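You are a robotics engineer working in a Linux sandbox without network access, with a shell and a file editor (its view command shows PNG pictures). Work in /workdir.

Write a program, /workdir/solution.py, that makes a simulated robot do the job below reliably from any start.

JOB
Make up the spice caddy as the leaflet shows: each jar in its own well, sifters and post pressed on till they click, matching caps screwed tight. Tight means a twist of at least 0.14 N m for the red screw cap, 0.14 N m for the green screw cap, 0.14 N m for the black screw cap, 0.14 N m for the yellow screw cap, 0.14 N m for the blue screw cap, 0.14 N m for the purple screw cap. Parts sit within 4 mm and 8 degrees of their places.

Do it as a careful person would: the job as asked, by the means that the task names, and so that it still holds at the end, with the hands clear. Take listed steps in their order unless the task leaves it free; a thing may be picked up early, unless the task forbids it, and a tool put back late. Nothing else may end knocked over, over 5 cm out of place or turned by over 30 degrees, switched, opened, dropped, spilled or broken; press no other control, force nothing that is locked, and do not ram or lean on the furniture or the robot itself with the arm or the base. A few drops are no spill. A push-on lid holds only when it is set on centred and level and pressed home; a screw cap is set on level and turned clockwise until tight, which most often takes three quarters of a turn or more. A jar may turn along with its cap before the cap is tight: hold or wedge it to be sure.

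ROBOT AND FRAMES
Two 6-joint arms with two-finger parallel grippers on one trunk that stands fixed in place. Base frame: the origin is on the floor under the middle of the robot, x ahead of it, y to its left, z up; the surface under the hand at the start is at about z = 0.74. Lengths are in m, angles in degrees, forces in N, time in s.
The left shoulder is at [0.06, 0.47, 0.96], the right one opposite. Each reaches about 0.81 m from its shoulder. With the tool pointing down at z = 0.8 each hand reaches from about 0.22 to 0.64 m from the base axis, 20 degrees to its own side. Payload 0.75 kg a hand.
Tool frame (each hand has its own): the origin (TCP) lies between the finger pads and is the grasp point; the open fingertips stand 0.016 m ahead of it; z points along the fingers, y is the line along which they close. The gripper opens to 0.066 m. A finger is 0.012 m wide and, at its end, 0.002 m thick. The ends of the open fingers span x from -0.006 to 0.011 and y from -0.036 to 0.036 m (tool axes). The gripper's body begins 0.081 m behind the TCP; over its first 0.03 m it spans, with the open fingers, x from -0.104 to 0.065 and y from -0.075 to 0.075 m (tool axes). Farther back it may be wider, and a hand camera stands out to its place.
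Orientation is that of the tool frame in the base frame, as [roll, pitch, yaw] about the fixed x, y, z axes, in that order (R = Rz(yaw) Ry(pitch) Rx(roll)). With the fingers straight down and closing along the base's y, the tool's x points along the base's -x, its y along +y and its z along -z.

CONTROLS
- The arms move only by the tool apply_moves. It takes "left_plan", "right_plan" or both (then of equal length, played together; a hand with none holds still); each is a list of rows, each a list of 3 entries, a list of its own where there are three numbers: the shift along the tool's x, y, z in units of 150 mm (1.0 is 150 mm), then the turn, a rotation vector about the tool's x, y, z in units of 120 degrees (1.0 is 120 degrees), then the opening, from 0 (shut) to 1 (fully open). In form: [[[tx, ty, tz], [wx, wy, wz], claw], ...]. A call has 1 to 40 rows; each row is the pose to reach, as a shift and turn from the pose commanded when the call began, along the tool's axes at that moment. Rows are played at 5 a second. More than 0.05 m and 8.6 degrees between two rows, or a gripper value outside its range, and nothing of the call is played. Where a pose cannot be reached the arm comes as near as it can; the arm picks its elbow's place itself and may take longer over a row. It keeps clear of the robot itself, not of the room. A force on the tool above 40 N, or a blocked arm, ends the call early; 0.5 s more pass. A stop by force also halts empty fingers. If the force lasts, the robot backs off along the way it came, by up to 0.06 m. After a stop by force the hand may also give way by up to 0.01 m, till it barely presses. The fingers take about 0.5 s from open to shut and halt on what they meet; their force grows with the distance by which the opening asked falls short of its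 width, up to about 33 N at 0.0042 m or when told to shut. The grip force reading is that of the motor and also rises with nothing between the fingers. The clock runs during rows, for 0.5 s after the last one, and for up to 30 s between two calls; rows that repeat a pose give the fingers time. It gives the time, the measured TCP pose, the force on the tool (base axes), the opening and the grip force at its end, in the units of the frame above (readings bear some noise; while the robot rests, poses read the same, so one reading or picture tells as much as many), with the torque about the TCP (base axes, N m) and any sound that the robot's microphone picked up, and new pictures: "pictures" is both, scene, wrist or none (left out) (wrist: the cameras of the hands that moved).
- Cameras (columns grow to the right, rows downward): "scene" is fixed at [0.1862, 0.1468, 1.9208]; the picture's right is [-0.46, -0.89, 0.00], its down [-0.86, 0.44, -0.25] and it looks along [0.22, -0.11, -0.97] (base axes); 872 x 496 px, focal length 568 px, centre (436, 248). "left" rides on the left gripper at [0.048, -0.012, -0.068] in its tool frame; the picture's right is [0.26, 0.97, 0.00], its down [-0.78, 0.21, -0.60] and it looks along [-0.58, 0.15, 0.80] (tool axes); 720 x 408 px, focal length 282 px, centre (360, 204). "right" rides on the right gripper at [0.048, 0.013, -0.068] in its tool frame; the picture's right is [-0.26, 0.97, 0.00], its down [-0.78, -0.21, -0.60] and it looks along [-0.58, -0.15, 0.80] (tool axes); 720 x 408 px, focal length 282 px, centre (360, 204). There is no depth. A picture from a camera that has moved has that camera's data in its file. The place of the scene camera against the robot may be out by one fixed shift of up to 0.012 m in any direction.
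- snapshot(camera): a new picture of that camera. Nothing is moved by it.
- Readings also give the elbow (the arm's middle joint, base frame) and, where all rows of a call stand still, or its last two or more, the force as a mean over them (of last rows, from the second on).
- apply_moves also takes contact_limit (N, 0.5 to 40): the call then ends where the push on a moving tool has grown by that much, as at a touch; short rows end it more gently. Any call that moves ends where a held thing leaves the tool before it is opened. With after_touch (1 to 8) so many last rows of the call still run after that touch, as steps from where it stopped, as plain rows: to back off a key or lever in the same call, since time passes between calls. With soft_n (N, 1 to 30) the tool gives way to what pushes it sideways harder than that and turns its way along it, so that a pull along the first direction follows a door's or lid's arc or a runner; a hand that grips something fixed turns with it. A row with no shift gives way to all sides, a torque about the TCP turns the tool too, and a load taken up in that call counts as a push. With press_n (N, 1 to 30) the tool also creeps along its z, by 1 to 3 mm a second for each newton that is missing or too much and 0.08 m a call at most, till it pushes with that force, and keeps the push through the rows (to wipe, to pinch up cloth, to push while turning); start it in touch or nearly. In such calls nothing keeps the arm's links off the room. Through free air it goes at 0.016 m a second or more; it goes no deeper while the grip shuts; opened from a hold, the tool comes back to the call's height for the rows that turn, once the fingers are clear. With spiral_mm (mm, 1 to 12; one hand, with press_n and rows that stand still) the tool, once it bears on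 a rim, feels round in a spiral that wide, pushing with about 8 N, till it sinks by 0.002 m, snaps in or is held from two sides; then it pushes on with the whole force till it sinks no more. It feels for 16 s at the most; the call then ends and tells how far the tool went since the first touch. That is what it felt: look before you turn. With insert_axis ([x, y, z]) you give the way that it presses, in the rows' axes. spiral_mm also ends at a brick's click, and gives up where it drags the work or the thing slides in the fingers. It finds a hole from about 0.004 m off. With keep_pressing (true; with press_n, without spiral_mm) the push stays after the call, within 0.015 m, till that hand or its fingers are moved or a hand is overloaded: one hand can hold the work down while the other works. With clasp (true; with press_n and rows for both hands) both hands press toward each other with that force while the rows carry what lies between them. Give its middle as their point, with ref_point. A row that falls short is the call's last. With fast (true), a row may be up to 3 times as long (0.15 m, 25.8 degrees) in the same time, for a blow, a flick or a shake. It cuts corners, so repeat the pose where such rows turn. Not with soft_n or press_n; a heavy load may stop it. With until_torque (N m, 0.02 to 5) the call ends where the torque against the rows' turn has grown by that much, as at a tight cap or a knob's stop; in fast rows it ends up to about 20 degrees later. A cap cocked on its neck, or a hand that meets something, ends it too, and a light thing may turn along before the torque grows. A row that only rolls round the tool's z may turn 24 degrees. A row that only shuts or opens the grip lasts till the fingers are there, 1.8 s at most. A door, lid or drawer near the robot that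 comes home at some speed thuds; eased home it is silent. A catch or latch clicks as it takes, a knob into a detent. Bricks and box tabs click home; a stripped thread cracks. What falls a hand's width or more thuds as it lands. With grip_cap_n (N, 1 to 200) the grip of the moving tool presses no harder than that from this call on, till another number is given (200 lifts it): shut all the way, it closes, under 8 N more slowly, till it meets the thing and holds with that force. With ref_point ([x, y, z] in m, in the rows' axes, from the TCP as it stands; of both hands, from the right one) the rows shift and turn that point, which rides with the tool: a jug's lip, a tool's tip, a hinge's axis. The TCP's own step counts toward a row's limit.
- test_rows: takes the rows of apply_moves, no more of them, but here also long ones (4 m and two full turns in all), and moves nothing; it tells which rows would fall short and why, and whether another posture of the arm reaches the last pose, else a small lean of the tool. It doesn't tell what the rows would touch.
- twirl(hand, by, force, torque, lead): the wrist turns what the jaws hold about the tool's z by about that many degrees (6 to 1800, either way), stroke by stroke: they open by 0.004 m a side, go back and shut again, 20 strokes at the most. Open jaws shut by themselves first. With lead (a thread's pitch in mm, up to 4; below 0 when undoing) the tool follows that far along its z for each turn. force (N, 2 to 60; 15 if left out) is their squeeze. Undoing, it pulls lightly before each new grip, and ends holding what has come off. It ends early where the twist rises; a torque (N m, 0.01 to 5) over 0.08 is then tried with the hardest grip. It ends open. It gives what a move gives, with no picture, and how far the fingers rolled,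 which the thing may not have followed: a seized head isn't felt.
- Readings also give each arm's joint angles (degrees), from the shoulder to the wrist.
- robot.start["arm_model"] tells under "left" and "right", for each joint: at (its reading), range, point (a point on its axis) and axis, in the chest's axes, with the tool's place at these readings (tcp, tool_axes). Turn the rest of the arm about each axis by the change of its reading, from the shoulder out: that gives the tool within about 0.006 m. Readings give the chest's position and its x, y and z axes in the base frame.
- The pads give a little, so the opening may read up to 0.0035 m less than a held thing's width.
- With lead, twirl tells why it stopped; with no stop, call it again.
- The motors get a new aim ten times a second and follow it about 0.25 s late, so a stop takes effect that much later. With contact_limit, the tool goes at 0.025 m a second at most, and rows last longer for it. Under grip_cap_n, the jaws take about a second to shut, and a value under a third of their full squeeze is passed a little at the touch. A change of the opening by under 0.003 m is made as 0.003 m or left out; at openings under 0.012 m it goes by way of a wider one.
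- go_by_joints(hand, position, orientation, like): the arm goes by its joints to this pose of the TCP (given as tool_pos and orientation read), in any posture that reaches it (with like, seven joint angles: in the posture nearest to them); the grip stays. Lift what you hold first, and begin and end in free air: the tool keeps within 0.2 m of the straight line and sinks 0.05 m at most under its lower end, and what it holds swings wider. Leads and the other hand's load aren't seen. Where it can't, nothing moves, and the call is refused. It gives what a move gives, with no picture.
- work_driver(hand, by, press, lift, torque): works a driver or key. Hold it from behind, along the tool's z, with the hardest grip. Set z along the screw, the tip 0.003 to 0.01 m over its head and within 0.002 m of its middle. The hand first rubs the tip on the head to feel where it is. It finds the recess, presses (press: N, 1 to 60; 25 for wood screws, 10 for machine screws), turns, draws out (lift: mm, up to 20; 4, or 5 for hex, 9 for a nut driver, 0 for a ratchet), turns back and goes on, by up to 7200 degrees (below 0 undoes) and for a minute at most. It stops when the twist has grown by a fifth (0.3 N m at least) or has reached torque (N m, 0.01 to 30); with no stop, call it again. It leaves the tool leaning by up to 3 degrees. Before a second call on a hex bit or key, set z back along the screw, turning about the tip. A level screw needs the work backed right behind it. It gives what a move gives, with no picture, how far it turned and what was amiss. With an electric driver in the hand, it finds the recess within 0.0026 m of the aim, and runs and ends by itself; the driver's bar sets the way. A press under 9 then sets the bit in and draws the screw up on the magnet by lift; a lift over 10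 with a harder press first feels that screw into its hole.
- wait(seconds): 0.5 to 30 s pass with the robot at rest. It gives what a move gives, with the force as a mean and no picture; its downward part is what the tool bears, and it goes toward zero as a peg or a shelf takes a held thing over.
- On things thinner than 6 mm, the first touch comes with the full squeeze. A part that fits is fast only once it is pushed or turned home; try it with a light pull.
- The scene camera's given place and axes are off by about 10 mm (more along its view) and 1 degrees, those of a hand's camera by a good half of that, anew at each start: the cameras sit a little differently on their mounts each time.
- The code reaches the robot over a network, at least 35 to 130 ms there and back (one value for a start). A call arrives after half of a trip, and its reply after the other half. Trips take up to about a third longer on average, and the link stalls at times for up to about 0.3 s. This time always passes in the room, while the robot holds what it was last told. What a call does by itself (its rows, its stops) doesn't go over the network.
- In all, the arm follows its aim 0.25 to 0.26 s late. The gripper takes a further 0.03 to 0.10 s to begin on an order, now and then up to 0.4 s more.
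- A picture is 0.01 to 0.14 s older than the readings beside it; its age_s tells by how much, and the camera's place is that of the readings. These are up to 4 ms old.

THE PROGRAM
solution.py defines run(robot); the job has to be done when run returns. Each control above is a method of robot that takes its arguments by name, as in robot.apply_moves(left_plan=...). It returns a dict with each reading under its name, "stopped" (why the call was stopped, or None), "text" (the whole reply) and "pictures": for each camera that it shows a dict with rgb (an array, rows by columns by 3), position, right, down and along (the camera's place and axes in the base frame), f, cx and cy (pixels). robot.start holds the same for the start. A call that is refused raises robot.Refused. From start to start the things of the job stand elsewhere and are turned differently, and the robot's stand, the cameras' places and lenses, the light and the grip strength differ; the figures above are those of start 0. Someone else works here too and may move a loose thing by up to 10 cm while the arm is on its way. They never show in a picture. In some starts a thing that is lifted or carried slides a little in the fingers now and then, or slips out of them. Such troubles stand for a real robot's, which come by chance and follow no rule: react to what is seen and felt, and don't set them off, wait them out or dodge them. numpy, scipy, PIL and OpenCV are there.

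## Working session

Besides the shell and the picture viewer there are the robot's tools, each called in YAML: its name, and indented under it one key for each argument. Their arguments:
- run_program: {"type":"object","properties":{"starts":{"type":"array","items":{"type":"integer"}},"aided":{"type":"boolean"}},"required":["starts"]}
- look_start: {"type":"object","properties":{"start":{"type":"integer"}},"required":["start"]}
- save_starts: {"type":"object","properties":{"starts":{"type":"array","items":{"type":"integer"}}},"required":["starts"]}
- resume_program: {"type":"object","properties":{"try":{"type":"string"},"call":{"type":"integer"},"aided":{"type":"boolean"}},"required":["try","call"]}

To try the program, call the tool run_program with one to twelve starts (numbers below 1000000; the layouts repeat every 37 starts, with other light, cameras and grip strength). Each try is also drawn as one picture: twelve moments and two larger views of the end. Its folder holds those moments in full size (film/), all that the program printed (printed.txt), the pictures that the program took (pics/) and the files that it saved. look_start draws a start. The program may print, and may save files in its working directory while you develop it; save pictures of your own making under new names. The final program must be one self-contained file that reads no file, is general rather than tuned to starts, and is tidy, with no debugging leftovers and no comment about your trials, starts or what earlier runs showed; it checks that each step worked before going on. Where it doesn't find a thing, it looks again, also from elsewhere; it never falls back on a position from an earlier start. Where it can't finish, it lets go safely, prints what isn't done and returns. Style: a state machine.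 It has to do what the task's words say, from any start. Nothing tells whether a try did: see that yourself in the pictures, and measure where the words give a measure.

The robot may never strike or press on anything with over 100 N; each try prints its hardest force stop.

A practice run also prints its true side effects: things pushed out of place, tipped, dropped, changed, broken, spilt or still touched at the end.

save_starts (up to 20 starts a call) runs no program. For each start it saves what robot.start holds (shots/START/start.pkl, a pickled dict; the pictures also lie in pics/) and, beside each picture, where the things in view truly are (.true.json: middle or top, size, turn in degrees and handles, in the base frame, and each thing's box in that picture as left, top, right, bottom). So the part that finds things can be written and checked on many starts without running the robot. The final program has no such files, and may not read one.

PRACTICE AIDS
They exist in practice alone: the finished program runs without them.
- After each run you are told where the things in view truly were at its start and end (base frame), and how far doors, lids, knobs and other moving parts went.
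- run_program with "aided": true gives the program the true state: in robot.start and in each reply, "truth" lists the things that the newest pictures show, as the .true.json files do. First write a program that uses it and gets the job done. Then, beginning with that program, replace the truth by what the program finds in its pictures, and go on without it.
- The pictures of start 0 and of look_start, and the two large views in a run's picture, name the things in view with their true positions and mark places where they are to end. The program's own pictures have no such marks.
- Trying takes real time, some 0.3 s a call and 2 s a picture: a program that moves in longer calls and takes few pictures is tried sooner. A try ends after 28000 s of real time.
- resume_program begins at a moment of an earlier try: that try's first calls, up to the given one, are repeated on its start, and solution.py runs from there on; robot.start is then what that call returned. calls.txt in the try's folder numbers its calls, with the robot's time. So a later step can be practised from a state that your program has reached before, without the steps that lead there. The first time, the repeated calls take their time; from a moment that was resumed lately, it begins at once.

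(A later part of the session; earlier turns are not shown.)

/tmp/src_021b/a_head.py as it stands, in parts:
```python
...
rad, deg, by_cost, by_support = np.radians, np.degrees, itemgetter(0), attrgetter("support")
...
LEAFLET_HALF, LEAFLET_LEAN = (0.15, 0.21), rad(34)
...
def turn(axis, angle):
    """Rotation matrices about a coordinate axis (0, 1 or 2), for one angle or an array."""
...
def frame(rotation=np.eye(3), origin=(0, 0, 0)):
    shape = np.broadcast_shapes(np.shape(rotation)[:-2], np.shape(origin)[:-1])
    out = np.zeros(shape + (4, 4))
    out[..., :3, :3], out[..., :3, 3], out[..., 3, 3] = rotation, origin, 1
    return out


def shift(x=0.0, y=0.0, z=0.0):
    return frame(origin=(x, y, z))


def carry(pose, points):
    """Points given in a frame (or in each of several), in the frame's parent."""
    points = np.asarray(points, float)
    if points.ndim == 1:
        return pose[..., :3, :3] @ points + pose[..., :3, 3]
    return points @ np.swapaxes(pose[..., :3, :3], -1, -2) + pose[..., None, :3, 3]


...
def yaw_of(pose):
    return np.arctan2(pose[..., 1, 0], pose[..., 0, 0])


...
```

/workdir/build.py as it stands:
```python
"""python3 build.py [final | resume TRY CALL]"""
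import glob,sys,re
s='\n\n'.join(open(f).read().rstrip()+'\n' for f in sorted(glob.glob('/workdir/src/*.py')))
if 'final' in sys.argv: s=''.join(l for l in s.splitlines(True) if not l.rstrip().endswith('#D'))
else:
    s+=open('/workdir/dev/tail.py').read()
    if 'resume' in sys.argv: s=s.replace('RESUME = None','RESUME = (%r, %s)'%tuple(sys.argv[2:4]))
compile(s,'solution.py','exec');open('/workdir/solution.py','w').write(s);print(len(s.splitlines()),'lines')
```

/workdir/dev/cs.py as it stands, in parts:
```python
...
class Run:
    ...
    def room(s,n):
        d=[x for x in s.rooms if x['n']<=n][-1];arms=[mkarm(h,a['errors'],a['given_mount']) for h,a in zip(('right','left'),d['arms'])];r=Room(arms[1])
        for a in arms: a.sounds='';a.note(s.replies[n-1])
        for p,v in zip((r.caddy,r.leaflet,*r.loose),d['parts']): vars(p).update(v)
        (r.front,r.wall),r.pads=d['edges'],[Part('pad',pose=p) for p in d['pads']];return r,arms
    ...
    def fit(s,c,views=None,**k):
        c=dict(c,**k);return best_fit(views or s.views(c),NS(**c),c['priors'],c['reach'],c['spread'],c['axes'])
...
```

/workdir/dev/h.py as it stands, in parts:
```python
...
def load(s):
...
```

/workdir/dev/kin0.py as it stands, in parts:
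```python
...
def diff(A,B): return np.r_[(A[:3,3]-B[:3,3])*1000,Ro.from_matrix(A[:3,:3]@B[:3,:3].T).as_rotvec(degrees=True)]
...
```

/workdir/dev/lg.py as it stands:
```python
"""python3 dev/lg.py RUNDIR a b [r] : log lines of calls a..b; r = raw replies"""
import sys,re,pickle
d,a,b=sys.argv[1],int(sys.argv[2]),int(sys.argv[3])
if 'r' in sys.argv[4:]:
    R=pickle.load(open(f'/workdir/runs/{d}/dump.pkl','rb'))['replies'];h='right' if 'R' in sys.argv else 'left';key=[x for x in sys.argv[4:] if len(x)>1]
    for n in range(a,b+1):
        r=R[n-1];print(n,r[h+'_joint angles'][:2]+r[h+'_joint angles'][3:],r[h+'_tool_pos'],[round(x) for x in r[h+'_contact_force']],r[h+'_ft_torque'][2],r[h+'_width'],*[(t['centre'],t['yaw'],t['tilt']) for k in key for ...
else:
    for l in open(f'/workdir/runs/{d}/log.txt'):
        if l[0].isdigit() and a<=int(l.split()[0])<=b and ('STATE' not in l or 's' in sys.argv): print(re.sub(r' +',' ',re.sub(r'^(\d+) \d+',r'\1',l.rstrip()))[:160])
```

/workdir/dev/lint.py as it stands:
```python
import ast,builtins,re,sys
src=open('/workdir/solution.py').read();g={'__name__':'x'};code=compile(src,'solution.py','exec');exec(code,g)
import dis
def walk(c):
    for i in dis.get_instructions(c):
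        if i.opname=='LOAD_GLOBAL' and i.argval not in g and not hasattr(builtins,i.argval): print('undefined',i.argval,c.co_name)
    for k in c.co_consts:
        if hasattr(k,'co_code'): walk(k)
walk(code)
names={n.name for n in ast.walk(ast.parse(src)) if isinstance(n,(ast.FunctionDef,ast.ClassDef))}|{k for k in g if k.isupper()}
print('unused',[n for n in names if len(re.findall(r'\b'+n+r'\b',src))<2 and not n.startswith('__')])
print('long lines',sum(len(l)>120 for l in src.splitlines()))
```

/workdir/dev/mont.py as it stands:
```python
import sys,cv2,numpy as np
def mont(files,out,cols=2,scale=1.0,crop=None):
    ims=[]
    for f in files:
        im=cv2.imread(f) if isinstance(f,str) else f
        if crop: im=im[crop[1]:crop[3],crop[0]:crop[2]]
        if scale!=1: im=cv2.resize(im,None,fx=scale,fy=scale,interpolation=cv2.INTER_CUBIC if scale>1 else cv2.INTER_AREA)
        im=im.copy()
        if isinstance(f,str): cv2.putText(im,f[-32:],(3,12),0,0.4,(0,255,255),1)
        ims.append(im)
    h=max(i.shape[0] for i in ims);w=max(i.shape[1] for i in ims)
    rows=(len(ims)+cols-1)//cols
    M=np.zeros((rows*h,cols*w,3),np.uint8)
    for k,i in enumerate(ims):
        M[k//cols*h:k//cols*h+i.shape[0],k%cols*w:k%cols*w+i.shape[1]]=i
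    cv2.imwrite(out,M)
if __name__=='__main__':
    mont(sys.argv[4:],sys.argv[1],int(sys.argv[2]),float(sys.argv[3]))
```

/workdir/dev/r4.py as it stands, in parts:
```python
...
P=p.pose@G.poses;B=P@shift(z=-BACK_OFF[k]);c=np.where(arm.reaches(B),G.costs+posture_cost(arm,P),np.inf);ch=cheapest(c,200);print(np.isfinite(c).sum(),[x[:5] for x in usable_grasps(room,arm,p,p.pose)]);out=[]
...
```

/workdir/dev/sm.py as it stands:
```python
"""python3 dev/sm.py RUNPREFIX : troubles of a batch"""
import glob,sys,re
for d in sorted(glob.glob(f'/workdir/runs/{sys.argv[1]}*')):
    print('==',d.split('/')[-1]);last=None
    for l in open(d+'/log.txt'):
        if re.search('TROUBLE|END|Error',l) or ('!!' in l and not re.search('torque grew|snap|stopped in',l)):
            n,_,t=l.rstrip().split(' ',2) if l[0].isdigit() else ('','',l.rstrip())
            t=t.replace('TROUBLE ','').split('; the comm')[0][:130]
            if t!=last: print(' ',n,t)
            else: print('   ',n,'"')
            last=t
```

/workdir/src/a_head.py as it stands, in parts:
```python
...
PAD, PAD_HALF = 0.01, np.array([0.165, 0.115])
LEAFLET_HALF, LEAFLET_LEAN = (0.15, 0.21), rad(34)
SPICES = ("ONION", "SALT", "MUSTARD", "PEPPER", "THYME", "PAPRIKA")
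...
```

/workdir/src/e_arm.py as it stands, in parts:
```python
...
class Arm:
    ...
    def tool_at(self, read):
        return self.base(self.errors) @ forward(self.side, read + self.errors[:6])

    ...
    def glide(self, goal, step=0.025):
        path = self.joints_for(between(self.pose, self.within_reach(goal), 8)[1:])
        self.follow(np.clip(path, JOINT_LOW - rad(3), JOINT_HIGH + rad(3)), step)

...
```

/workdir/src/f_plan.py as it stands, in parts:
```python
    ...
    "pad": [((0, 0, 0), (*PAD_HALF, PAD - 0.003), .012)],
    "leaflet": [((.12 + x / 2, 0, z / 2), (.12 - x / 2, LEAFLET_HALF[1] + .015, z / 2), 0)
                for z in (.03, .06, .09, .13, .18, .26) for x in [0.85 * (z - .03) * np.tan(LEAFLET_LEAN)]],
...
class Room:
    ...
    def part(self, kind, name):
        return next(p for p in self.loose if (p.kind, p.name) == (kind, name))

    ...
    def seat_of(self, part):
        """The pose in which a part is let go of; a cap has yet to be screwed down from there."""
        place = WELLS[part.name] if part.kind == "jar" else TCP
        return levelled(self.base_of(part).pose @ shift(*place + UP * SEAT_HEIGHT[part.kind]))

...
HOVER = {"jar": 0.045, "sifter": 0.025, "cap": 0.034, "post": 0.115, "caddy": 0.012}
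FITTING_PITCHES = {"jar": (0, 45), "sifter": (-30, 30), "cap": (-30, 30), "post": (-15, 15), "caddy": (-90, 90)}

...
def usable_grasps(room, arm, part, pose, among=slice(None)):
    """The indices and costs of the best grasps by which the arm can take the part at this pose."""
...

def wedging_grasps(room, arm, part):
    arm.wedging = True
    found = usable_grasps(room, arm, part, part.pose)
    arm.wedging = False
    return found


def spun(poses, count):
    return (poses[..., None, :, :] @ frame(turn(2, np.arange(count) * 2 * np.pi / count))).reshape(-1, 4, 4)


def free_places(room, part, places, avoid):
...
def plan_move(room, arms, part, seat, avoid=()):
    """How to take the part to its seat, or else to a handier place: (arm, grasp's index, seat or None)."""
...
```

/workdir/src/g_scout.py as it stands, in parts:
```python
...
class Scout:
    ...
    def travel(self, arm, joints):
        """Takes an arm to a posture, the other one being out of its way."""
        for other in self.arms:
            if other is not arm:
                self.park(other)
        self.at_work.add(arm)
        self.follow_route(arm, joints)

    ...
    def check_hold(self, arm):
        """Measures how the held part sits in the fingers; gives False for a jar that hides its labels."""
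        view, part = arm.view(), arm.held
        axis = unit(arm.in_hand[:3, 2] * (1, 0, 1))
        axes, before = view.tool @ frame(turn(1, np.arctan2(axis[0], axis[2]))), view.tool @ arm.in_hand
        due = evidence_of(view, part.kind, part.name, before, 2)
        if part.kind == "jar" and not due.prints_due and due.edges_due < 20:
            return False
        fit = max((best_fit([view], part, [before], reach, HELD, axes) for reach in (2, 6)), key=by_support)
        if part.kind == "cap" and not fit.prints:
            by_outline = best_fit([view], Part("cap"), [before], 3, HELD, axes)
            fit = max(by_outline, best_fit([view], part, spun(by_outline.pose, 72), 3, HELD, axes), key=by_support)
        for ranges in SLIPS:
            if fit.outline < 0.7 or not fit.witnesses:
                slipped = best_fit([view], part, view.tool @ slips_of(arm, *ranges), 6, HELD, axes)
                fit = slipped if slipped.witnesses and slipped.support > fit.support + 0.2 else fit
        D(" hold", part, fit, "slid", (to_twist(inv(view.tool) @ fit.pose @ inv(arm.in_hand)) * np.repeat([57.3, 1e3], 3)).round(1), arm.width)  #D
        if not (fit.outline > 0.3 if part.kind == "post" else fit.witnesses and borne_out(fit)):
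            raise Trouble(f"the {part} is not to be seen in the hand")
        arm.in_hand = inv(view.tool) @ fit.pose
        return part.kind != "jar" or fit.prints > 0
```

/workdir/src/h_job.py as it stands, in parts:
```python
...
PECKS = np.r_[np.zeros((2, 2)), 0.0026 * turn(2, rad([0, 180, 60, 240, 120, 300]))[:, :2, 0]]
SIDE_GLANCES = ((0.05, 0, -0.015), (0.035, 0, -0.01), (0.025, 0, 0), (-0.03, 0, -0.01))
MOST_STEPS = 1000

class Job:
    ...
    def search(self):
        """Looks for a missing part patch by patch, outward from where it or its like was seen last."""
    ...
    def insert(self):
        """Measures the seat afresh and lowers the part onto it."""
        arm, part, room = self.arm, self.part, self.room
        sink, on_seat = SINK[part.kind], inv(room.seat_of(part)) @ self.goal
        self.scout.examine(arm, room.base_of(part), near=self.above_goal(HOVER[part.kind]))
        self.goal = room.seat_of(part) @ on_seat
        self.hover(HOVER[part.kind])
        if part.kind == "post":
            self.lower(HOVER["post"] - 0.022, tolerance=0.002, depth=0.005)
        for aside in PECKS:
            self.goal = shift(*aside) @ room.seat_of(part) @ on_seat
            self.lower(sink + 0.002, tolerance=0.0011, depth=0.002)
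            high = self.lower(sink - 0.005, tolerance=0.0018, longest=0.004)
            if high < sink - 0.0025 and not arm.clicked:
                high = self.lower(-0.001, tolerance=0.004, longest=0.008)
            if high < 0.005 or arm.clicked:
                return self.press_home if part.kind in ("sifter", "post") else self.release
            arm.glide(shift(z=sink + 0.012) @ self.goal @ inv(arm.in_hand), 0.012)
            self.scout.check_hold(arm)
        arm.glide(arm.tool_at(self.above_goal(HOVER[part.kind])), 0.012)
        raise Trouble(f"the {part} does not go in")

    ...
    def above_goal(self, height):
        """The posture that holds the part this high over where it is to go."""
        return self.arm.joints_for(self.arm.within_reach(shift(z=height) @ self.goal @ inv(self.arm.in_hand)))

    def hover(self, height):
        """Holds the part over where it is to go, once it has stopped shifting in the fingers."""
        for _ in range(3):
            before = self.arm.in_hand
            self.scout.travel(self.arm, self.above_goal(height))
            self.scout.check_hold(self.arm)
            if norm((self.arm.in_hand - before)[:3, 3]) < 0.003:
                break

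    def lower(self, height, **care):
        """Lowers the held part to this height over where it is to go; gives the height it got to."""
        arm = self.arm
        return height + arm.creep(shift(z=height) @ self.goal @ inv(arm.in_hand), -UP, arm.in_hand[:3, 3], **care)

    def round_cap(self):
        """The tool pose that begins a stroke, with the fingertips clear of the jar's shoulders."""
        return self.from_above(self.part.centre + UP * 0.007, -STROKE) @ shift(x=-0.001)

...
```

```bash
cd /workdir; tail -32 runs/023_start201/log.txt | cut -c1-170; python3 dev/sm.py 023
```

```text
866 1243   creep 14.0/1.5 10.8/1.6 10.7/1.7 10.5/2.1 10.0/2.1 [-1. -1. 13.]
868 1245  hold salt cap p0.0/0.0 o0.56/31 w1 [0.4322 0.0901 0.8763] t9.2 #161 slid [-14.8 -10.4 -11.7   3.5  -0.1  -7.3] 0.0438
872 1252   creep 2.4/3.3 -0.6/1.1 -2.2/1.3 -3.4/0.4 [-3. -5.  2.]
878 1257   creep 2.2/0.9 1.3/1.1 1.2/1.3 1.1/0.4 1.0/0.5 -0.1/0.7 [1. 5. 7.]
881 1259   creep 13.6/1.4 12.9/2.0 11.4/2.1 [-2. -4. 12.]
883 1262  hold salt cap p0.0/0.0 o0.52/29 w1 [0.4279 0.0945 0.8764] t6.3 #168 slid [-34.5 -10.3 -39.5   0.9   1.2  -1.7] 0.0432
886 1269   creep 11.0/58.0 9.0/59.2 8.9/61.2 [ 5.  6. 10.]
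888 1270   creep 15.9/60.7 15.8/60.6 [ 4.  5. 16.]
890 1273 Traceback (most recent call last):
  File "solution.py", line 2459, in run
    try: _run(rb)
         ~~~~^^^^
  File "solution.py", line 2363, in run
    state = state()
  File "solution.py", line 2133, in insert
    self.scout.check_hold(arm)
    ~~~~~~~~~~~~~~~~~~~~~^^^^^
  File "solution.py", line 1924, in check_hold
    D(" hold", part, fit, "slid", (to_twist(inv(view.tool) @ fit.pose @ inv(arm.in_hand)) * np.repeat([57.3, 1e3], 3)).round(1), arm.width)  #D
    ~^^^^^^^^^^^^^^^^^^^^^^^^^^^^^^^^^^^^^^^^^^^^^^^^^^^^^^^^^^^^^^^^^^^^^^^^^^^^^^^^^^^^^^^^^^^^^^^^^^^^^^^^^^^^^^^^^^^^^^^^^^^^^^^^^^^^^^
  File "solution.py", line 2397, in D
    print(_S['n'], '%.0f' % _S['t'], *map(_fmt, a), file=_S['log'], flush=True)
    ~~~~~^^^^^^^^^^^^^^^^^^^^^^^^^^^^^^^^^^^^^^^^^^^^^^^^^^^^^^^^^^^^^^^^^^^^^^
  File "solution.py", line 2389, in _fmt
    return 'p%.1f/%.1f o%.2f/%d w%d %s t%.1f' % (a.prints, a.prints_due, a.outline, a.edges_due, a.witnesses, centre_of(a.kind, a.pose).round(4), tilt_of(a.pose)) + _true
                                                                                                                                                                     ~~~~~
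  File "solution.py", line 2379, in _true
    key = {'caddy': 'spice caddy', 'jar': f'square {name.lower()} jar', 'sifter': 'sifter', 'post': 'post'}.get(kind) or _COL[name] + ' screw cap'
                                                                                                                         ~~~~^^^^^^
KeyError: ''

890 1273 END real 2163 cpu 149 rss 220
== 023_start192
  511 onion sifter the onion sifter is not where it was
  1423 post the fingers did not get round the post
  1505 END real 3184 cpu 201 rss 338
== 023_start200
  1549 END real 3280 cpu 185 rss 213
== 023_start201
   KeyError: ''
  890 END real 2163 cpu 149 rss 220
== 023_start202
  278 onion jar the onion jar is not where it was
  787 thyme sifter there is no way to take the thyme sifter
  1013 pepper cap the pepper cap is not to be seen on its jar
  1621 END real 3378 cpu 201 rss 220
== 023_start203
  388 pepper jar stopped in row 5 (left hand): the held thing left the tool
  1427 END real 3113 cpu 200 rss 233
== 023_start204
  1462 END real 3216 cpu 186 rss 212
== 023_start205
  646 pepper sifter there is no way to take the pepper sifter
    653 "
    793 "
    795 "
    803 "
    805 "
    807 "
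    813 "
  1555 END real 3338 cpu 183 rss 211
== 023_start206
  1450 END real 3073 cpu 185 rss 215
== 023_start207
  289 salt jar there is no clear way
  440 pepper jar the pepper jar is not where it was
  1435 post the post is not where it was
  1521 END real 3395 cpu 202 rss 245
== 023_start208
  1581 END real 3331 cpu 205 rss 226
```

```bash
cd /workdir && sed -i "s/or _COL\[name\] + ' screw cap'/or _COL.get(name, '') + ' screw cap'/" dev/tail.py; python3 dev/lg.py 023_start201 815 890 s | cut -c1-190; python3 dev/lg.py 023_start205 640 830 | grep -v creep | grep -n "pepper\|TROUBLE\|plans" | cut -c1-190; cat dev/q11.py
```

```text
815 creep 24.1/1.2 9.1/0.5 2.4/0.8 -1.2/0.7 [-3. -2. 2.]
816 grip 0.0447
817 STATE deliver salt cap right
818 hold salt cap p1.0/1.0 o0.67/34 w1 [ 0.5904 -0.2756 0.7825] t19.4 #138 slid [-0.4 -0.2 -0.4 -0.8 -0.1 -2.1] 0.0447
818 STATE insert salt cap right
822 update salt sifter p1.0/1.0 o0.80/49 w1 [0.4348 0.0968 0.8517] t0.4 err[4 6 1] tt0 #142 moved [-0.5 -0.1 1.1]
824 update salt sifter p2.0/2.0 o0.65/80 w2 [0.4353 0.0976 0.8505] t0.8 err[4 7 0] tt0 #143 moved [ 0.6 0.9 -1.2]
826 hold salt cap p1.0/1.0 o0.79/34 w1 [0.434 0.0961 0.8842] t0.6 #144 slid [-0.3 0.4 0.3 -0. -0. -0.2] 0.0447
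829 creep 6.4/1.9 3.5/1.0 -0.3/0.7 [ -7. -10. 0.]
833 creep 4.9/0.5 3.6/1.6 3.4/1.7 -3.2/1.5 [1. 3. 3.]
836 creep 9.6/1.6 8.8/2.3 8.4/2.2 [-3. -5. 12.]
838 hold salt cap p0.0/0.0 o0.78/35 w1 [0.4362 0.0971 0.8793] t11.3 #150 slid [ 0. 11.3 -0.8 -1.8 0.3 -1.4] 0.0447
843 creep -1.2/2.7 -1.1/2.2 -1.8/1.4 -5.0/1.7 -0.7/0.5 [-5. -7. 1.]
849 creep 5.6/0.4 5.8/1.1 3.3/0.1 3.6/0.5 4.0/1.2 0.2/0.6 [-1. -1. 2.]
853 creep 8.9/0.6 8.5/1.0 7.9/1.8 7.2/1.2 [-6. -5. 12.]
855 hold salt cap p0.0/0.0 o0.74/39 w1 [0.4388 0.1038 0.875 ] t7.8 #157 slid [ 0.6 7.4 2.5 -4.9 -0.9 5.7] 0.0447
856 creep -1.3/1.1 [ 5. 9. -3.]
861 creep 3.1/1.6 2.9/1.1 2.9/1.3 2.2/0.9 -0.4/0.7 [-0. 3. 7.]
866 creep 14.0/1.5 10.8/1.6 10.7/1.7 10.5/2.1 10.0/2.1 [-1. -1. 13.]
868 hold salt cap p0.0/0.0 o0.56/31 w1 [0.4322 0.0901 0.8763] t9.2 #161 slid [-14.8 -10.4 -11.7 3.5 -0.1 -7.3] 0.0438
872 creep 2.4/3.3 -0.6/1.1 -2.2/1.3 -3.4/0.4 [-3. -5. 2.]
878 creep 2.2/0.9 1.3/1.1 1.2/1.3 1.1/0.4 1.0/0.5 -0.1/0.7 [1. 5. 7.]
881 creep 13.6/1.4 12.9/2.0 11.4/2.1 [-2. -4. 12.]
883 hold salt cap p0.0/0.0 o0.52/29 w1 [0.4279 0.0945 0.8764] t6.3 #168 slid [-34.5 -10.3 -39.5 0.9 1.2 -1.7] 0.0432
886 creep 11.0/58.0 9.0/59.2 8.9/61.2 [ 5. 6. 10.]
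888 creep 15.9/60.7 15.8/60.6 [ 4. 5. 16.]
890 Traceback (most recent call last):
890 END real 2163 cpu 149 rss 220
5:646 plans pepper sifter []
6:646 TROUBLE pepper sifter there is no way to take the pepper sifter
7:648 plans pepper sifter []
8:653 update pepper sifter p1.0/1.0 o0.70/61 w2 [ 0.7025 -0.1496 0.7453] t1.5 err[ 1 1 -1] tt0 #114 moved [ 0.4 -0. -0.7]
9:653 TROUBLE pepper sifter there is no way to take the pepper sifter
10:655 plans thyme sifter [(4.3, 'right', 0, False)]
16:679 plans thyme sifter [(0.2, 'left', 10, True)]
31:735 plans paprika sifter [(4.4, 'right', 0, False)]
37:758 plans paprika sifter [(0.2, 'left', 10, True)]
45:793 plans pepper sifter []
46:793 TROUBLE pepper sifter there is no way to take the pepper sifter
47:795 plans pepper sifter []
48:795 TROUBLE pepper sifter there is no way to take the pepper sifter
49:797 plans pepper sifter []
50:803 update pepper sifter p2.0/2.0 o0.91/63 w2 [ 0.7023 -0.1496 0.7463] t0.6 err[0 1 0] tt0 #140 moved [-0.3 -0.1 1. ]
51:803 TROUBLE pepper sifter there is no way to take the pepper sifter
52:805 plans pepper sifter []
53:805 TROUBLE pepper sifter there is no way to take the pepper sifter
54:807 plans pepper sifter []
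55:807 TROUBLE pepper sifter there is no way to take the pepper sifter
56:809 plans pepper sifter []
57:813 update pepper sifter p2.0/2.0 o0.83/71 w2 [ 0.7022 -0.1497 0.7457] t0.5 err[0 1 0] tt0 #141 moved [ 0. -0.1 -0.6]
58:813 TROUBLE pepper sifter there is no way to take the pepper sifter
59:815 plans pepper sifter [(13.6, 'right', 46, False)]
60:819 update pepper sifter p2.0/2.0 o0.84/78 w2 [ 0.7026 -0.1494 0.7455] t0.2 err[ 1 2 -1] tt0 #142 moved [ 0.4 0.4 -0.2]
"""python3 dev/q11.py RUN:CASE ... : whole pictures with outline + hull"""
exec(open('/workdir/dev/cs.py').read())
ims=[];RR={}
for a in sys.argv[1:]:
    d,i=a.split(':');d=glob.glob(f'/workdir/runs/*start{d}')[-1].split('/')[-1] if '_' not in d else d
    if d not in RR: RR[d]=Run(d)
    R=RR[d];c=R.cases[int(i)];v=R.views(c)[-1];C=inv(v.camera)@c['pose']
    im=np.ascontiguousarray(np.uint8(255*(v.rgb[...,::-1]/255.)**.8))
    for p in v.project(C,hull_of(c['kind'])): cv2.circle(im,(round(p[0]),round(p[1])),2,(0,0,255),-1)
    if c['kind']!='caddy':
        for p in v.project(C,outline_of(c['kind'],inv(C)[:3,3])[0]): cv2.circle(im,(round(p[0]),round(p[1])),2,(0,255,0),-1)
    im=cv2.resize(im,(600,340),interpolation=cv2.INTER_AREA);cv2.putText(im,a,(3,14),0,.5,(0,255,255));ims.append(im)
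cv2.imwrite('v/q.png',np.vstack([np.hstack((ims+[ims[0]*0])[k:k+2]) for k in range(0,len(ims),2)]))
```

```bash
cd /workdir && grep -c "STATE insert.* right" runs/02[0123]_*/log.txt | grep -v ":0"; grep -h "STATE insert.* right" runs/02[0123]_*/log.txt | awk '{print $6}' | sort | uniq -c; cat dev/r4.py; sed -n 1,40p dev/cs.py; python3 dev/q11.py 205:140 205:141 205:142 201:144 201:150 201:161
```

```text
runs/020_start115/log.txt:3
runs/020_start116/log.txt:4
runs/020_start117/log.txt:2
runs/020_start118/log.txt:4
runs/020_start119/log.txt:2
runs/020_start120/log.txt:2
runs/020_start122/log.txt:6
runs/021_start123/log.txt:4
runs/021_start124/log.txt:4
runs/021_start125/log.txt:2
runs/021_start126/log.txt:4
runs/021_start127/log.txt:6
runs/021_start128/log.txt:5
runs/021_start129/log.txt:2
runs/021_start147/log.txt:2
runs/022_start131/log.txt:3
runs/022_start132/log.txt:2
runs/022_start133/log.txt:5
runs/022_start134/log.txt:2
runs/022_start135/log.txt:4
runs/022_start136/log.txt:5
runs/022_start155/log.txt:3
runs/022_start161/log.txt:5
runs/023_start192/log.txt:4
runs/023_start200/log.txt:4
runs/023_start201/log.txt:3
runs/023_start202/log.txt:5
runs/023_start203/log.txt:1
runs/023_start205/log.txt:2
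runs/023_start206/log.txt:2
runs/023_start207/log.txt:5
runs/023_start208/log.txt:1
     61 cap
     47 sifter
"""python3 dev/r4.py RUNDIR CALL KIND NAME [r] : why no grasp"""
exec(open('/workdir/dev/cs.py').read())
d,n,k,nm=sys.argv[1:5]
R=Run(d);room,arms=R.room(int(n));p=room.part(k,nm);arm=arms['r' not in sys.argv[5:]];G=grasps_of(k);print(p.centre.round(3),'r',norm((p.centre-arm.shoulder)[:2]).round(3),p.pose[:3,:3].round(2).tolist())
P=p.pose@G.poses;B=P@shift(z=-BACK_OFF[k]);c=np.where(arm.reaches(B),G.costs+posture_cost(arm,P),np.inf);ch=cheapest(c,200);print(np.isfinite(c).sum(),[x[:5] for x in usable_grasps(room,arm,p,p.pose)]);out=[]
for i in ch:
    q=arm.joints_for(P[[i]]);pts,r=arm_points(arm,q,G.openings[i]);d=room.distances(pts,[p],False)-r;j=d.argmin()
    out.append((-d.min(),i,G.pitches[i],G.openings[i].round(3),c[i].round(1),'clear',d.min().round(4),carry(inv(P[i]),pts[0,j]).round(3),'above',(pts[...,2]-r-room.ground(pts,.005)).min().round(4)))
for o in sorted(out)[:6]: print(*o[1:])
"""offline access to the fit cases of runs"""
import pickle,sys,time,glob,re,json
from types import SimpleNamespace as NS
sys.path.insert(0,'/workdir/dev')
from mont import mont
D=lambda *a:0
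for f in sorted(glob.glob('/workdir/src/*.py')): exec(compile(open(f).read(),f,'exec'))
np.set_printoptions(suppress=True,linewidth=200)
ST=pickle.load(open('/workdir/shots/0/start.pkl','rb'));COL=dict(zip(SPICES,'purple blue yellow black green red'.split()))
def mkarm(side,errors,given):
    a=Arm.__new__(Arm);a.side,a.shoulder,a.errors,a.given_mount,a.blur,a.held,a.claw,a.shunned=side,SHOULDERS[side],errors,given,.8,None,1,[];a.wedging=False;return a
class Run:
    def __init__(s,d):
        s.d=d;x=pickle.load(open(f'/workdir/runs/{d}/dump.pkl','rb'));s.x=x;s.cases,s.replies,s.rooms=x['cases'],x['replies'],x['rooms'];s.off={}
        s.files=sorted(glob.glob(f'/workdir/runs/{d}/pics/*t.json'),key=lambda f:int(f.split('/')[-1].split('_')[0]));s.num=np.array([int(f.split('/')[-1].split('_')[0]) for f in s.files])
        s.keys=np.array([j['position']+j['along']+j['right'] for f in s.files for j in [json.load(open(f))]])
    def match(s,n,side,read,given):
        C=forward(side,read)@given;e=abs(s.keys-np.r_[C[:3,3],C[:3,2],C[:3,0]])@np.repeat([1,.1,.1],3)+1e-6*abs(s.num-n);return e.argmin(),e.min()
    def pic(s,*a): return cv2.imread(s.files[s.match(*a)[0]][:-4]+'png')[...,::-1]
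    def view(s,v):
        n,side,read,width,err,given,K,free=v;a=mkarm(side,err,given);a.read,a.width=read,width
        o=View(a,dict(rgb=s.pic(n,side,read,given),f=K[0,0],cx=K[0,2]+.5,cy=K[1,2]+.5));o.n=n
        if free is not None: o.free=cv2.imdecode(free,0)
        return o
    def views(s,c): return [s.view(v) for v in c['views']]
    def span(s,a,b):
        ref={v[1]:v for c in s.cases for v in c['views']};out=[];T={}
        for side in ref:
            arm=mkarm(side,0,0);arm.sounds='';rd=[]
            for r in s.replies: arm.note(r);rd.append((arm.read,arm.width))
            C=forward(side,np.array([x[0] for x in rd]))@ref[side][5];T[side]=rd,np.c_[C[:,:3,3],C[:,:3,2],C[:,:3,0]]
        for k,f in enumerate(s.files):
            side='left' if 'left' in f else 'right';rd,K=T[side];e=abs(K-s.keys[k])@np.repeat([1,.1,.1],3);e[s.num[k]:]=9;n=e.argmin()+1
            if s.num[k] and a<=n<=b: out.append(s.view((n,side,*rd[n-1],*ref[side][4:7],None)))
        return out
    def room(s,n):
        d=[x for x in s.rooms if x['n']<=n][-1];arms=[mkarm(h,a['errors'],a['given_mount']) for h,a in zip(('right','left'),d['arms'])];r=Room(arms[1])
        for a in arms: a.sounds='';a.note(s.replies[n-1])
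        for p,v in zip((r.caddy,r.leaflet,*r.loose),d['parts']): vars(p).update(v)
        (r.front,r.wall),r.pads=d['edges'],[Part('pad',pose=p) for p in d['pads']];return r,arms
```

View /workdir/v/q.png

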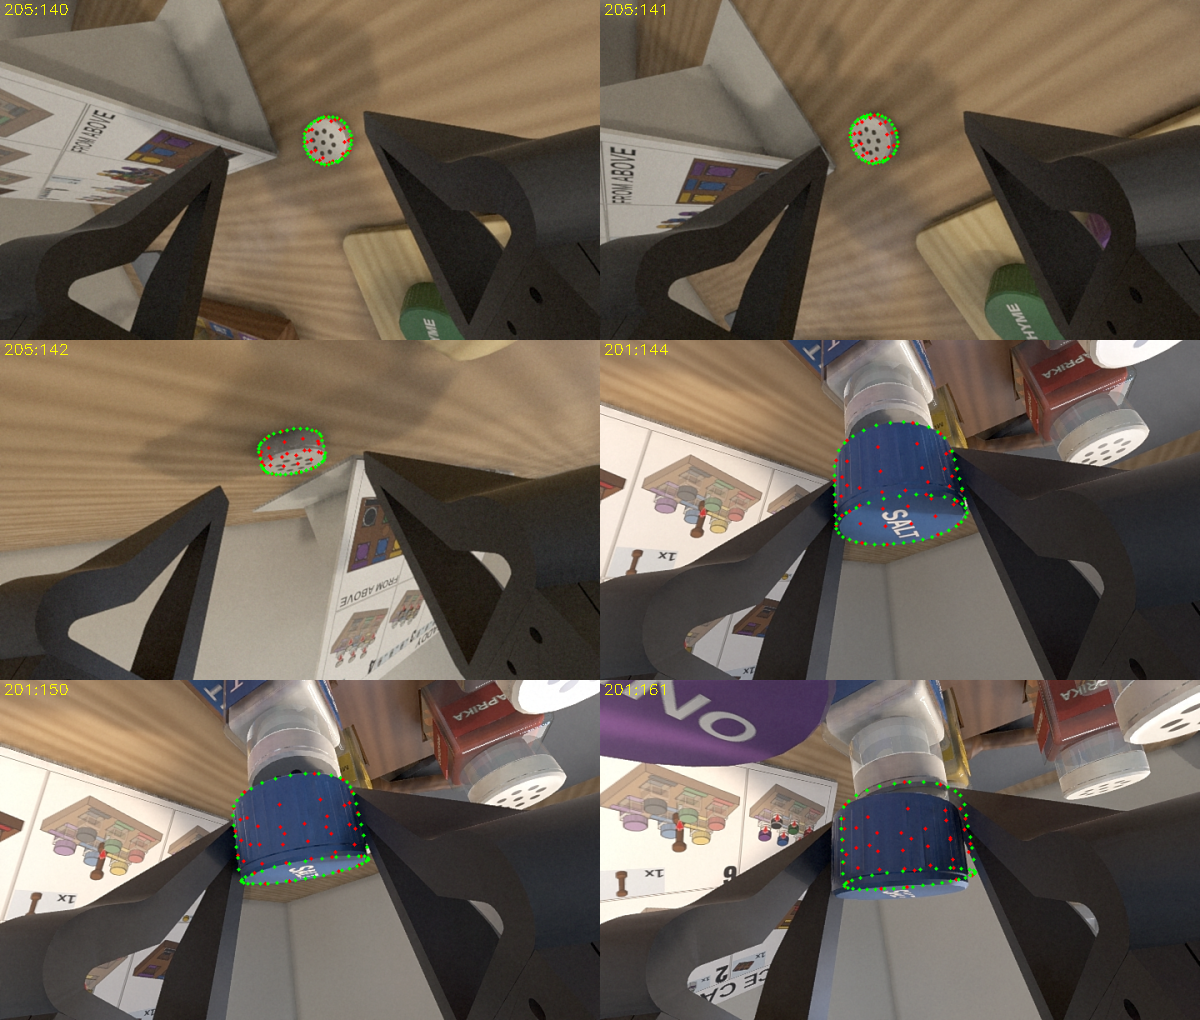

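```bash
cd /workdir && python3 dev/r4.py 023_start205 795 sifter PEPPER r; grep "room \[" runs/023_start205/log.txt; python3 - <<'E'
import glob,re,collections
st=collections.defaultdict(list)
for f in sorted(glob.glob('/workdir/runs/02[0123]_*/log.txt')):
    L=open(f).read().split('\n');pl=None
    for i,l in enumerate(L):
        if ' plans ' in l:
            p=eval(l[l.index('['):]); pl=min(p) if p else None
        m=re.search(r'STATE insert (.*) (left|right)',l)
        if m:
            j=i+1
            while j<len(L) and 'STATE' not in L[j]: j+=1
            seg=L[i+1:j];fc=[k for k,s in enumerate(seg) if 'creep' in s]
            n=sum(' hold ' in s for s in seg[fc[0]:]) if fc else -1
            st[(m.group(1).split()[-1],m.group(2),pl[2],' p0.0/' in L[i-1])].append((n,f[23:26]))
for k in sorted(st): print(k,len(st[k]),[x for x in st[k] if x[0]>0])
E
grep -n "def find_leaflet" -A22 src/d_find.py
```

```text
[ 0.703 -0.15   0.745] r 0.718 [[-0.22, -0.97, 0.0], [0.97, -0.22, -0.03], [0.02, -0.01, 1.0]]
18 [array([], dtype=int64), array([], dtype=float64)]
296 -54 0.059 6.5 clear 0.0048 [ 0.008 -0.029  0.016] above -0.0281
702 54 0.059 6.5 clear 0.0044 [-0.004  0.029  0.016] above -0.0105
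706 62 0.059 9.0 clear 0.0037 [ 0.026  0.075 -0.104] above -0.0243
297 -54 0.048 7.4 clear 0.0009 [ 0.008 -0.024  0.016] above -0.0281
707 62 0.048 9.9 clear 0.0008 [-0.004  0.024  0.016] above -0.0243
703 54 0.048 7.4 clear 0.0005 [-0.004  0.024  0.016] above -0.0105
81 173 room [0.242 0.696] 2 [0.704 0.096] 
('cap', 'left', 0, False) 77 []
('cap', 'left', 10, False) 61 []
('cap', 'left', 20, False) 6 []
('cap', 'left', 30, False) 5 []
('cap', 'right', -30, False) 2 []
('cap', 'right', -20, False) 2 []
('cap', 'right', 0, False) 1 []
('cap', 'right', 10, False) 21 []
('cap', 'right', 20, False) 21 []
('cap', 'right', 30, False) 14 [(5, '116'), (4, '201')]
('jar', 'left', 0, False) 165 [(1, '119'), (1, '120'), (1, '122'), (1, '122'), (2, '123'), (3, '126'), (1, '155'), (1, '206')]
('jar', 'left', 0, True) 1 []
('jar', 'left', 15, False) 10 [(1, '133')]
('jar', 'left', 30, False) 12 [(1, '131')]
('jar', 'left', 45, False) 30 [(3, '207')]
('post', 'left', 0, True) 36 [(8, '134'), (1, '136')]
('sifter', 'left', -10, False) 2 []
('sifter', 'left', 0, False) 76 [(1, '129')]
('sifter', 'left', 10, False) 71 [(1, '124')]
('sifter', 'left', 20, False) 15 []
('sifter', 'left', 30, False) 2 []
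('sifter', 'right', -30, False) 1 []
('sifter', 'right', -10, False) 1 []
('sifter', 'right', 0, False) 1 []
('sifter', 'right', 10, False) 15 [(1, '116'), (1, '131')]
('sifter', 'right', 20, False) 25 []
('sifter', 'right', 30, False) 4 []
186:def find_leaflet(colours):
187-    """The pose of the middle of the leaflet's lower edge."""
188-    def pale_behind(image):
189-        return patch(image, 0.005, 0, 0, 2 * LEAFLET_HALF[1]) - patch(image, -0.005, 0, 0, 2 * LEAFLET_HALF[1])
190-    places = best_places(colours[..., 2] - 0.7 * colours[..., 0], rad(np.arange(-21, 22, 1.5)), pale_behind, 30, 21)
191-    return next((pose for _, pose in places if 0.6 < pose[0, 3] < 0.88 and -0.2 < pose[1, 3] < 0.25), None)
192-
193-
194-def fit_post(views, guesses):
195-    """The best fit of the post from some guesses, each taken either way round."""
196-    about = frame(turn(0, np.pi), UP * POST_TOP)
197-    for reaches in ((10, 8, 6, 4, 3), (6, 4, 3, 2)):
198-        best = max((Fit(views, "post", "", pose, reaches) for guess in guesses for pose in (guess, guess @ about)),
199-                   key=by_support)
200-        guesses = [best.pose @ shift(z=along) for along in (-0.005, 0.005)]
201-    return best
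202-
203-
204-def find_post(views, others, edges):
205-    """The best supported fit of the post, found as a lying dumbbell or a raised knob, redder than the table."""
206-    def dumbbell(image):
207-        inside = (patch(image, 0, 0, 0.09, 0.012) + patch(image, 0.058, 0, 0.026, 0.026)
208-                  + patch(image, -0.058, 0, 0.026, 0.026))
```

```bash
cd /workdir && sed 's/\[:6\]/[:18]/' dev/r4.py > /tmp/r4.py && echo "print(room.leaflet.pose.round(3), carry(inv(room.leaflet.pose),p.centre))" >> /tmp/r4.py && python3 /tmp/r4.py 023_start205 795 sifter PEPPER r; python3 - <<'E'
exec(open('/workdir/dev/cs.py').read())
for d in sorted(glob.glob('runs/02[23]_*')):
    x=pickle.load(open(d+'/dump.pkl','rb'));P=x['rooms'][-1]['parts'][1]['pose']
    ts=[t for r in x['replies'] for t in r.get('truth') or [] if 'leaf' in t['name'] or 'stand' in t['name'] or 'instr' in t['name']]
    if ts: print(d[-3:],ts[0]['name'],ts[0]['size'],(carry(inv(P),ts[0]['centre'])*1e3).round(),round(deg(yaw_of(P))),ts[0]['yaw'])
    else: print(d[-3:],'-',P[:2,3].round(3),round(deg(yaw_of(P))))
E
```

```text
[ 0.703 -0.15   0.745] r 0.718 [[-0.22, -0.97, 0.0], [0.97, -0.22, -0.03], [0.02, -0.01, 1.0]]
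18 [array([], dtype=int64), array([], dtype=float64)]
296 -54 0.059 6.5 clear 0.0048 [ 0.008 -0.029  0.016] above -0.0281
702 54 0.059 6.5 clear 0.0044 [-0.004  0.029  0.016] above -0.0105
706 62 0.059 9.0 clear 0.0037 [ 0.026  0.075 -0.104] above -0.0243
297 -54 0.048 7.4 clear 0.0009 [ 0.008 -0.024  0.016] above -0.0281
707 62 0.048 9.9 clear 0.0008 [-0.004  0.024  0.016] above -0.0243
703 54 0.048 7.4 clear 0.0005 [-0.004  0.024  0.016] above -0.0105
300 -62 0.059 8.9 clear -0.0008 [-0.026 -0.075 -0.104] above -0.0488
301 -62 0.048 9.8 clear -0.0008 [-0.026 -0.075 -0.104] above -0.0488
292 -46 0.059 4.8 clear -0.0059 [-0.104  0.    -0.137] above -0.0069
293 -46 0.048 5.7 clear -0.0059 [-0.104  0.    -0.137] above -0.0069
233 -62 0.048 9.6 clear -0.0065 [ 0.008 -0.026  0.016] above -0.0473
639 62 0.048 9.8 clear -0.0066 [-0.004  0.026  0.016] above -0.0244
225 -46 0.048 5.5 clear -0.007 [ 0.01  -0.028  0.009] above -0.0053
631 46 0.048 5.3 clear -0.008 [-0.007  0.028  0.009] above -0.0011
224 -46 0.059 4.6 clear -0.0083 [ 0.008 -0.032  0.016] above -0.0053
630 46 0.059 4.4 clear -0.009 [-0.004  0.032  0.016] above -0.0012
232 -62 0.059 8.7 clear -0.0098 [ 0.008 -0.03   0.016] above -0.0473
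638 62 0.059 8.9 clear -0.0099 [-0.004  0.03   0.016] above -0.0244
[[ 0.999  0.052  0.     0.704]
 [-0.052  0.999  0.     0.096]
 [ 0.     0.     1.     0.74 ]
 [ 0.     0.     0.     1.   ]] [ 0.01137617 -0.2453702   0.00533386]
130 - [0.708 0.108] -3
131 - [0.708 0.116] -2
132 - [0.688 0.068] 0
133 - [0.704 0.06 ] -9
134 - [0.704 0.016] 3
135 - [0.736 0.088] 0
136 - [0.68  0.056] 4
155 - [0.724 0.056] 0
158 - [0.708 0.14 ] 0
161 - [0.72  0.048] -3
192 - [0.724 0.076] -2
200 - [0.748 0.104] -15
201 - [0.628 0.024] 3
202 - [0.756 0.028] -9
203 - [0.692 0.108] 6
204 - [0.704 0.096] -3
205 - [0.704 0.096] -3
206 - [0.688 0.068] 0
207 - [0.704 0.06 ] -9
208 - [0.704 0.004] 4
```

```bash
cd /workdir && python3 - <<'E'
from dev.ed import *
sub('f','''"sifter": (-30, 30), "cap": (-30, 30)''','''"sifter": (-20, 20), "cap": (-20, 20)''')
sub('f','''LEAFLET_HALF[1] + .015,''','''LEAFLET_HALF[1] + LEAFLET_MARGIN,''')
sub('a','''LEAFLET_HALF, LEAFLET_LEAN = (0.15, 0.21), rad(34)''','''LEAFLET_HALF, LEAFLET_LEAN, LEAFLET_MARGIN = (0.15, 0.21), rad(34), 0.015''')
cut('f','def wedging_grasps','def spun','''def wedging_grasps(room, arm, part):
    """Grasps for which the fingers may wedge a neighbour aside and use up the margin beside the leaflet."""
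    leaflet = room.leaflet.pose
    side = np.sign(carry(inv(leaflet), part.centre)[1])
    arm.wedging, room.leaflet.pose = True, leaflet @ shift(y=-side * LEAFLET_MARGIN)
    found = usable_grasps(room, arm, part, part.pose)
    arm.wedging, room.leaflet.pose = False, leaflet
    return found


''')
sub('g','''        return part.kind != "jar" or fit.prints > 0''','''        return part.kind == "post" or fit.prints > 0''')
sub('g','''gives False for a jar that hides its labels."""''','''gives False if it hides its prints."""''')
sub('h','''        for aside in PECKS:
            self.goal = shift(*aside) @ room.seat_of(part) @ on_seat
''','''        axis = arm.in_hand[:3, 2]
        for aside in np.diff(PECKS, axis=0, prepend=0):
            self.goal = shift(*aside) @ self.goal
''')
sub('h','''            self.scout.check_hold(arm)
        arm.glide(arm.tool_at(self.above_goal(HOVER[part.kind])), 0.012)
''','''            self.recheck_hold()
            if axis @ arm.in_hand[:3, 2] < np.cos(ASKEW):
                break
        arm.glide(shift(z=HOVER[part.kind] - sink - 0.012) @ arm.pose, 0.012)
''')
sub('h','''            before = self.arm.in_hand
            self.scout.travel(self.arm, self.above_goal(height))
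            self.scout.check_hold(self.arm)
            if norm((self.arm.in_hand - before)[:3, 3]) < 0.003:
                break
''','''            self.scout.travel(self.arm, self.above_goal(height))
            if self.recheck_hold() < 0.003:
                break

    def recheck_hold(self):
        """Gives how far the part has shifted in the fingers; if a round one has spun, its goal spins along."""
        before = self.arm.in_hand
        self.scout.check_hold(self.arm)
        change = inv(before) @ self.arm.in_hand
        if self.part.kind != "jar":
            self.goal = self.goal @ frame(turn(2, yaw_of(change)))
        return norm(change[:3, 3])
''')
sub('h','''MOST_STEPS = 1000''','''ASKEW = rad(9)
MOST_STEPS = 1000''')
E
python3 build.py && python3 dev/lint.py; python3 - <<'E'
exec(open('/workdir/dev/cs.py').read())
D=print
R=Run('023_start205');room,arms=R.room(795);p=room.part('sifter','PEPPER');p.last_seen=p.centre
print(plan_move(room,arms,p,room.seat_of(p)))
print(np.diff(PECKS,axis=0,prepend=0).cumsum(0)-PECKS)
E
python3 dev/lg.py 023_start202 780 800 | cut -c1-170;  python3 dev/lg.py 023_start202 995 1030 s| cut -c1-170; python3 dev/lg.py 023_start207 280 300 s| cut -c1-190
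```

```text
2477 lines
unused []
long lines 12
plans pepper sifter []
None
[[ 0.  0.]
 [ 0.  0.]
 [ 0.  0.]
 [ 0.  0.]
 [-0.  0.]
 [-0.  0.]
 [-0.  0.]
 [-0.  0.]]
783 update pepper cap p1.0/1.0 o0.81/47 w1 [ 0.3385 -0.1401 0.7534] t1.0 err[2 1 0] tt0 #158 moved [-0.4 0. 0.4]
783 plans thyme sifter []
787 update thyme sifter p2.0/2.0 o0.72/60 w2 [ 0.3667 -0.3128 0.7558] t0.5 err[4 1 0] tt0 #159 moved [ 1. -3.5 -0.2]
787 TROUBLE thyme sifter there is no way to take the thyme sifter
789 plans paprika sifter [(1.1, 'left', 10, True)]
794 update paprika sifter p2.0/2.0 o0.60/70 w2 [ 0.3704 -0.0596 0.7439] t1.0 err[ 3 0 -2] tt0 #160 moved [ 1.3 -0.5 -2.1]
995 creep 1.9/0.4 [ 6. -7. -1.]
996 grip 0.0448
1002 update pepper cap p0.9/1.0 o0.69/48 w1 [0.3613 0.0511 0.8487] t2.5 err[2 0 0] tt0 #206 moved [-0.7 0.3 0.2]
1002 creep [ 1. -0. -0.]
1003 grip 0.0444
1005 !! None stopped in row 23 (left hand): the torque grew by the amount asked; the commanded pose is now the measured one
1006 twist 61.1 0.5 0.08 0.0444
1007 twist 62.0 0.9 0.16 0.0444
1008 twist 63.3 0.9 0.36 0.0444
1009 twist 64.0 1.5 0.72 0.0444
1013 update pepper cap p0.0/1.0 o0.00/0 w0 [0.3618 0.051 0.8468] t0.0 err[2 1 0] tt0 #208 moved [0. 0. 0.]
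1013 TROUBLE pepper cap the pepper cap is not to be seen on its jar
1013 STATE recover pepper cap left
1017 STATE choose pepper cap left
1017 STATE check pepper cap left
1021 update pepper cap p2.0/2.0 o0.70/93 w2 [0.3615 0.0515 0.8467] t2.1 err[1 1 0] tt0 #210 moved [-0.7 0.8 -0.1]
1021 check pepper cap aside 1.2 high -6.6 tilt 2.1 True
1021 STATE reach_cap pepper cap left
1022 STATE screw pepper cap left
1025 update pepper cap p1.0/1.0 o0.46/51 w1 [0.3619 0.0511 0.8474] t1.1 err[2 1 0] tt0 #211 moved [ 0.9 -0.9 0.7]
1028 creep 12.2/1.0 3.7/0.7 0.9/1.0 [ 0. -1. 2.]
1029 grip 0.0444
286 creep 41.1/3.3 20.7/2.2 10.1/3.2 5.3/1.9 3.6/1.6 1.4/1.2 0.1/0.4 [1. 0. 4.]
287 grip 0.043
288 STATE deliver salt jar left
289 hold salt jar p0.5/0.5 o0.81/22 w1 [0.3252 0.5867 0.79 ] t90.3 err[15 -5 2] tt90 #33 slid [-0.1 -0.1 0.4 0.1 0.1 -0.1] 0.043
289 route margin 0.012 False 249 [0.001 0.028] [[0.32, 0.59, 0.79], [0.57, 0.39, 0.8]]
289 TROUBLE salt jar there is no clear way
289 STATE recover salt jar left
291 STATE deliver salt jar left
292 hold salt jar p0.5/0.5 o0.81/22 w1 [0.3248 0.5754 0.8158] t93.6 err[15 -6 2] tt93 #35 slid [-0.4 -0.5 -0. -0.3 0.1 -0. ] 0.043
295 hold salt jar p0.5/0.5 o0.81/21 w1 [0.564 0.3983 0.7939] t92.4 err[11 -9 4] tt89 #37 slid [ 0.3 -2.9 -0. 0.4 -0.3 -3.5] 0.043
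297 hold salt jar p0.5/0.5 o0.81/21 w1 [0.5674 0.3987 0.7933] t90.7 err[11 -8 4] tt87 #39 slid [ 0. -0.5 -0. -0. -0. -0.5] 0.043
297 STATE set_down salt jar left
```

```bash
cd /workdir && python3 - <<'E'
from dev.ed import *
sub('f','''    found = usable_grasps(room, arm, part, part.pose)
''','''    found = usable_grasps(room, arm, part, shift(z=0.002) @ part.pose)
''')
sub('f','''may wedge a neighbour aside and use up the margin beside the leaflet''','''may wedge a neighbour aside, graze the table and come close to the leaflet''')
E
python3 - <<'E'
exec(open('/workdir/dev/cs.py').read())
D=print
R=Run('023_start205');room,arms=R.room(795);p=room.part('sifter','PEPPER');p.last_seen=p.centre
print(plan_move(room,arms,p,room.seat_of(p)))
E
python3 dev/r4.py 023_start202 783 sifter THYME r; grep -n "plans thyme sifter\|plans pepper cap" runs/023_start202/log.txt | cut -c1-150; python3 dev/lg.py 023_start202 735 784 s| grep -v creep | cut -c1-170
```

```text
plans pepper sifter [(11.3, 'right', 46, False)]
(<__main__.Arm object at 0x7fc368516120>, np.int64(698), None)
[ 0.366 -0.309  0.756] r 0.345 [[-0.76, 0.65, -0.0], [-0.65, -0.76, -0.0], [-0.0, -0.0, 1.0]]
574 [array([374, 408, 340, 442, 306]), array([0.00409034, 0.02369838, 0.03008285, 0.04969849, 0.05608949])]
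4 -10 0.059 0.8 clear 0.044 [-0.    -0.    -0.125] above 0.0016
34 0 0.059 0.3 clear 0.044 [-0.    -0.    -0.125] above 0.0027
35 0 0.048 1.2 clear 0.044 [-0.    -0.    -0.125] above 0.0027
36 10 0.059 0.8 clear 0.044 [-0.    -0.    -0.125] above 0.0018
37 10 0.048 1.7 clear 0.044 [-0.    -0.    -0.125] above 0.0018
38 -10 0.059 0.5 clear 0.044 [ 0.     0.    -0.125] above 0.0016
422:759 1068 plans thyme sifter []
423:759 1068 plans pepper cap [(7.8, 'right', 0, False)]
437:783 1099 plans thyme sifter []
502:889 1226 plans thyme sifter [(6.8, 'right', 0, False)]
516:912 1254 plans thyme sifter [(1.2, 'left', 10, True)]
541:949 1299 plans pepper cap [(0.3, 'right', 10, True), (2.0, 'left', 30, True)]
735 hold pepper sifter p1.0/1.0 o0.83/25 w1 [ 0.6116 -0.48 0.7725] t0.6 err[5 1 1] tt1 #145 slid [-0.2 0.3 -0.2 0.8 0.2 -1.2] 0.0367
735 STATE insert pepper sifter right
739 update pepper jar p2.0/2.0 o0.72/86 w2 [0.363 0.0512 0.8022] t1.2 err[3 0 0] tt0 #147 moved [ 2. -1.3 0.3]
741 hold pepper sifter p1.0/1.0 o0.77/25 w1 [0.3683 0.0474 0.8733] t0.8 err[2 0 0] tt1 #148 slid [ 0.4 -0.1 0.2 -0. -0. 0.2] 0.0367
753 STATE press_home pepper sifter right
754 press 9 [ 2.8 4.4 13.4] 0.8642
755 !! snap None
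755 press 15 [ 4.3 6.9 17.6] 0.8632 snap
755 STATE release pepper sifter right
759 STATE check pepper sifter right
759 STATE choose pepper sifter right
759 STATE plan thyme sifter right
759 plans thyme sifter []
759 plans pepper cap [(7.8, 'right', 0, False)]
759 STATE approach pepper cap right
763 update pepper cap p2.0/2.0 o0.86/103 w2 [ 0.4708 -0.3608 0.7637] t0.4 err[4 1 1] tt0 #150 moved [ 0.2 -2.8 0.7]
763 STATE take pepper cap right
770 grip 0.0448
771 STATE deliver pepper cap right
772 hold pepper cap p1.0/1.0 o0.84/32 w1 [ 0.4699 -0.362 0.7883] t0.2 err[4 1 0] tt0 #151 slid [ 0.2 -0.6 -0.6 -0.1 0.1 0. ] 0.0448
774 hold pepper cap p1.0/1.0 o0.68/32 w1 [ 0.3377 -0.1419 0.7774] t1.3 err[3 1 0] tt1 #154 slid [-0.4 0.8 0.8 -0.2 -0.1 0.1] 0.0448
774 STATE set_down pepper cap right
783 update pepper cap p1.0/1.0 o0.81/47 w1 [ 0.3385 -0.1401 0.7534] t1.0 err[2 1 0] tt0 #158 moved [-0.4 0. 0.4]
783 STATE choose pepper cap right
783 STATE plan thyme sifter right
783 plans thyme sifter []
```

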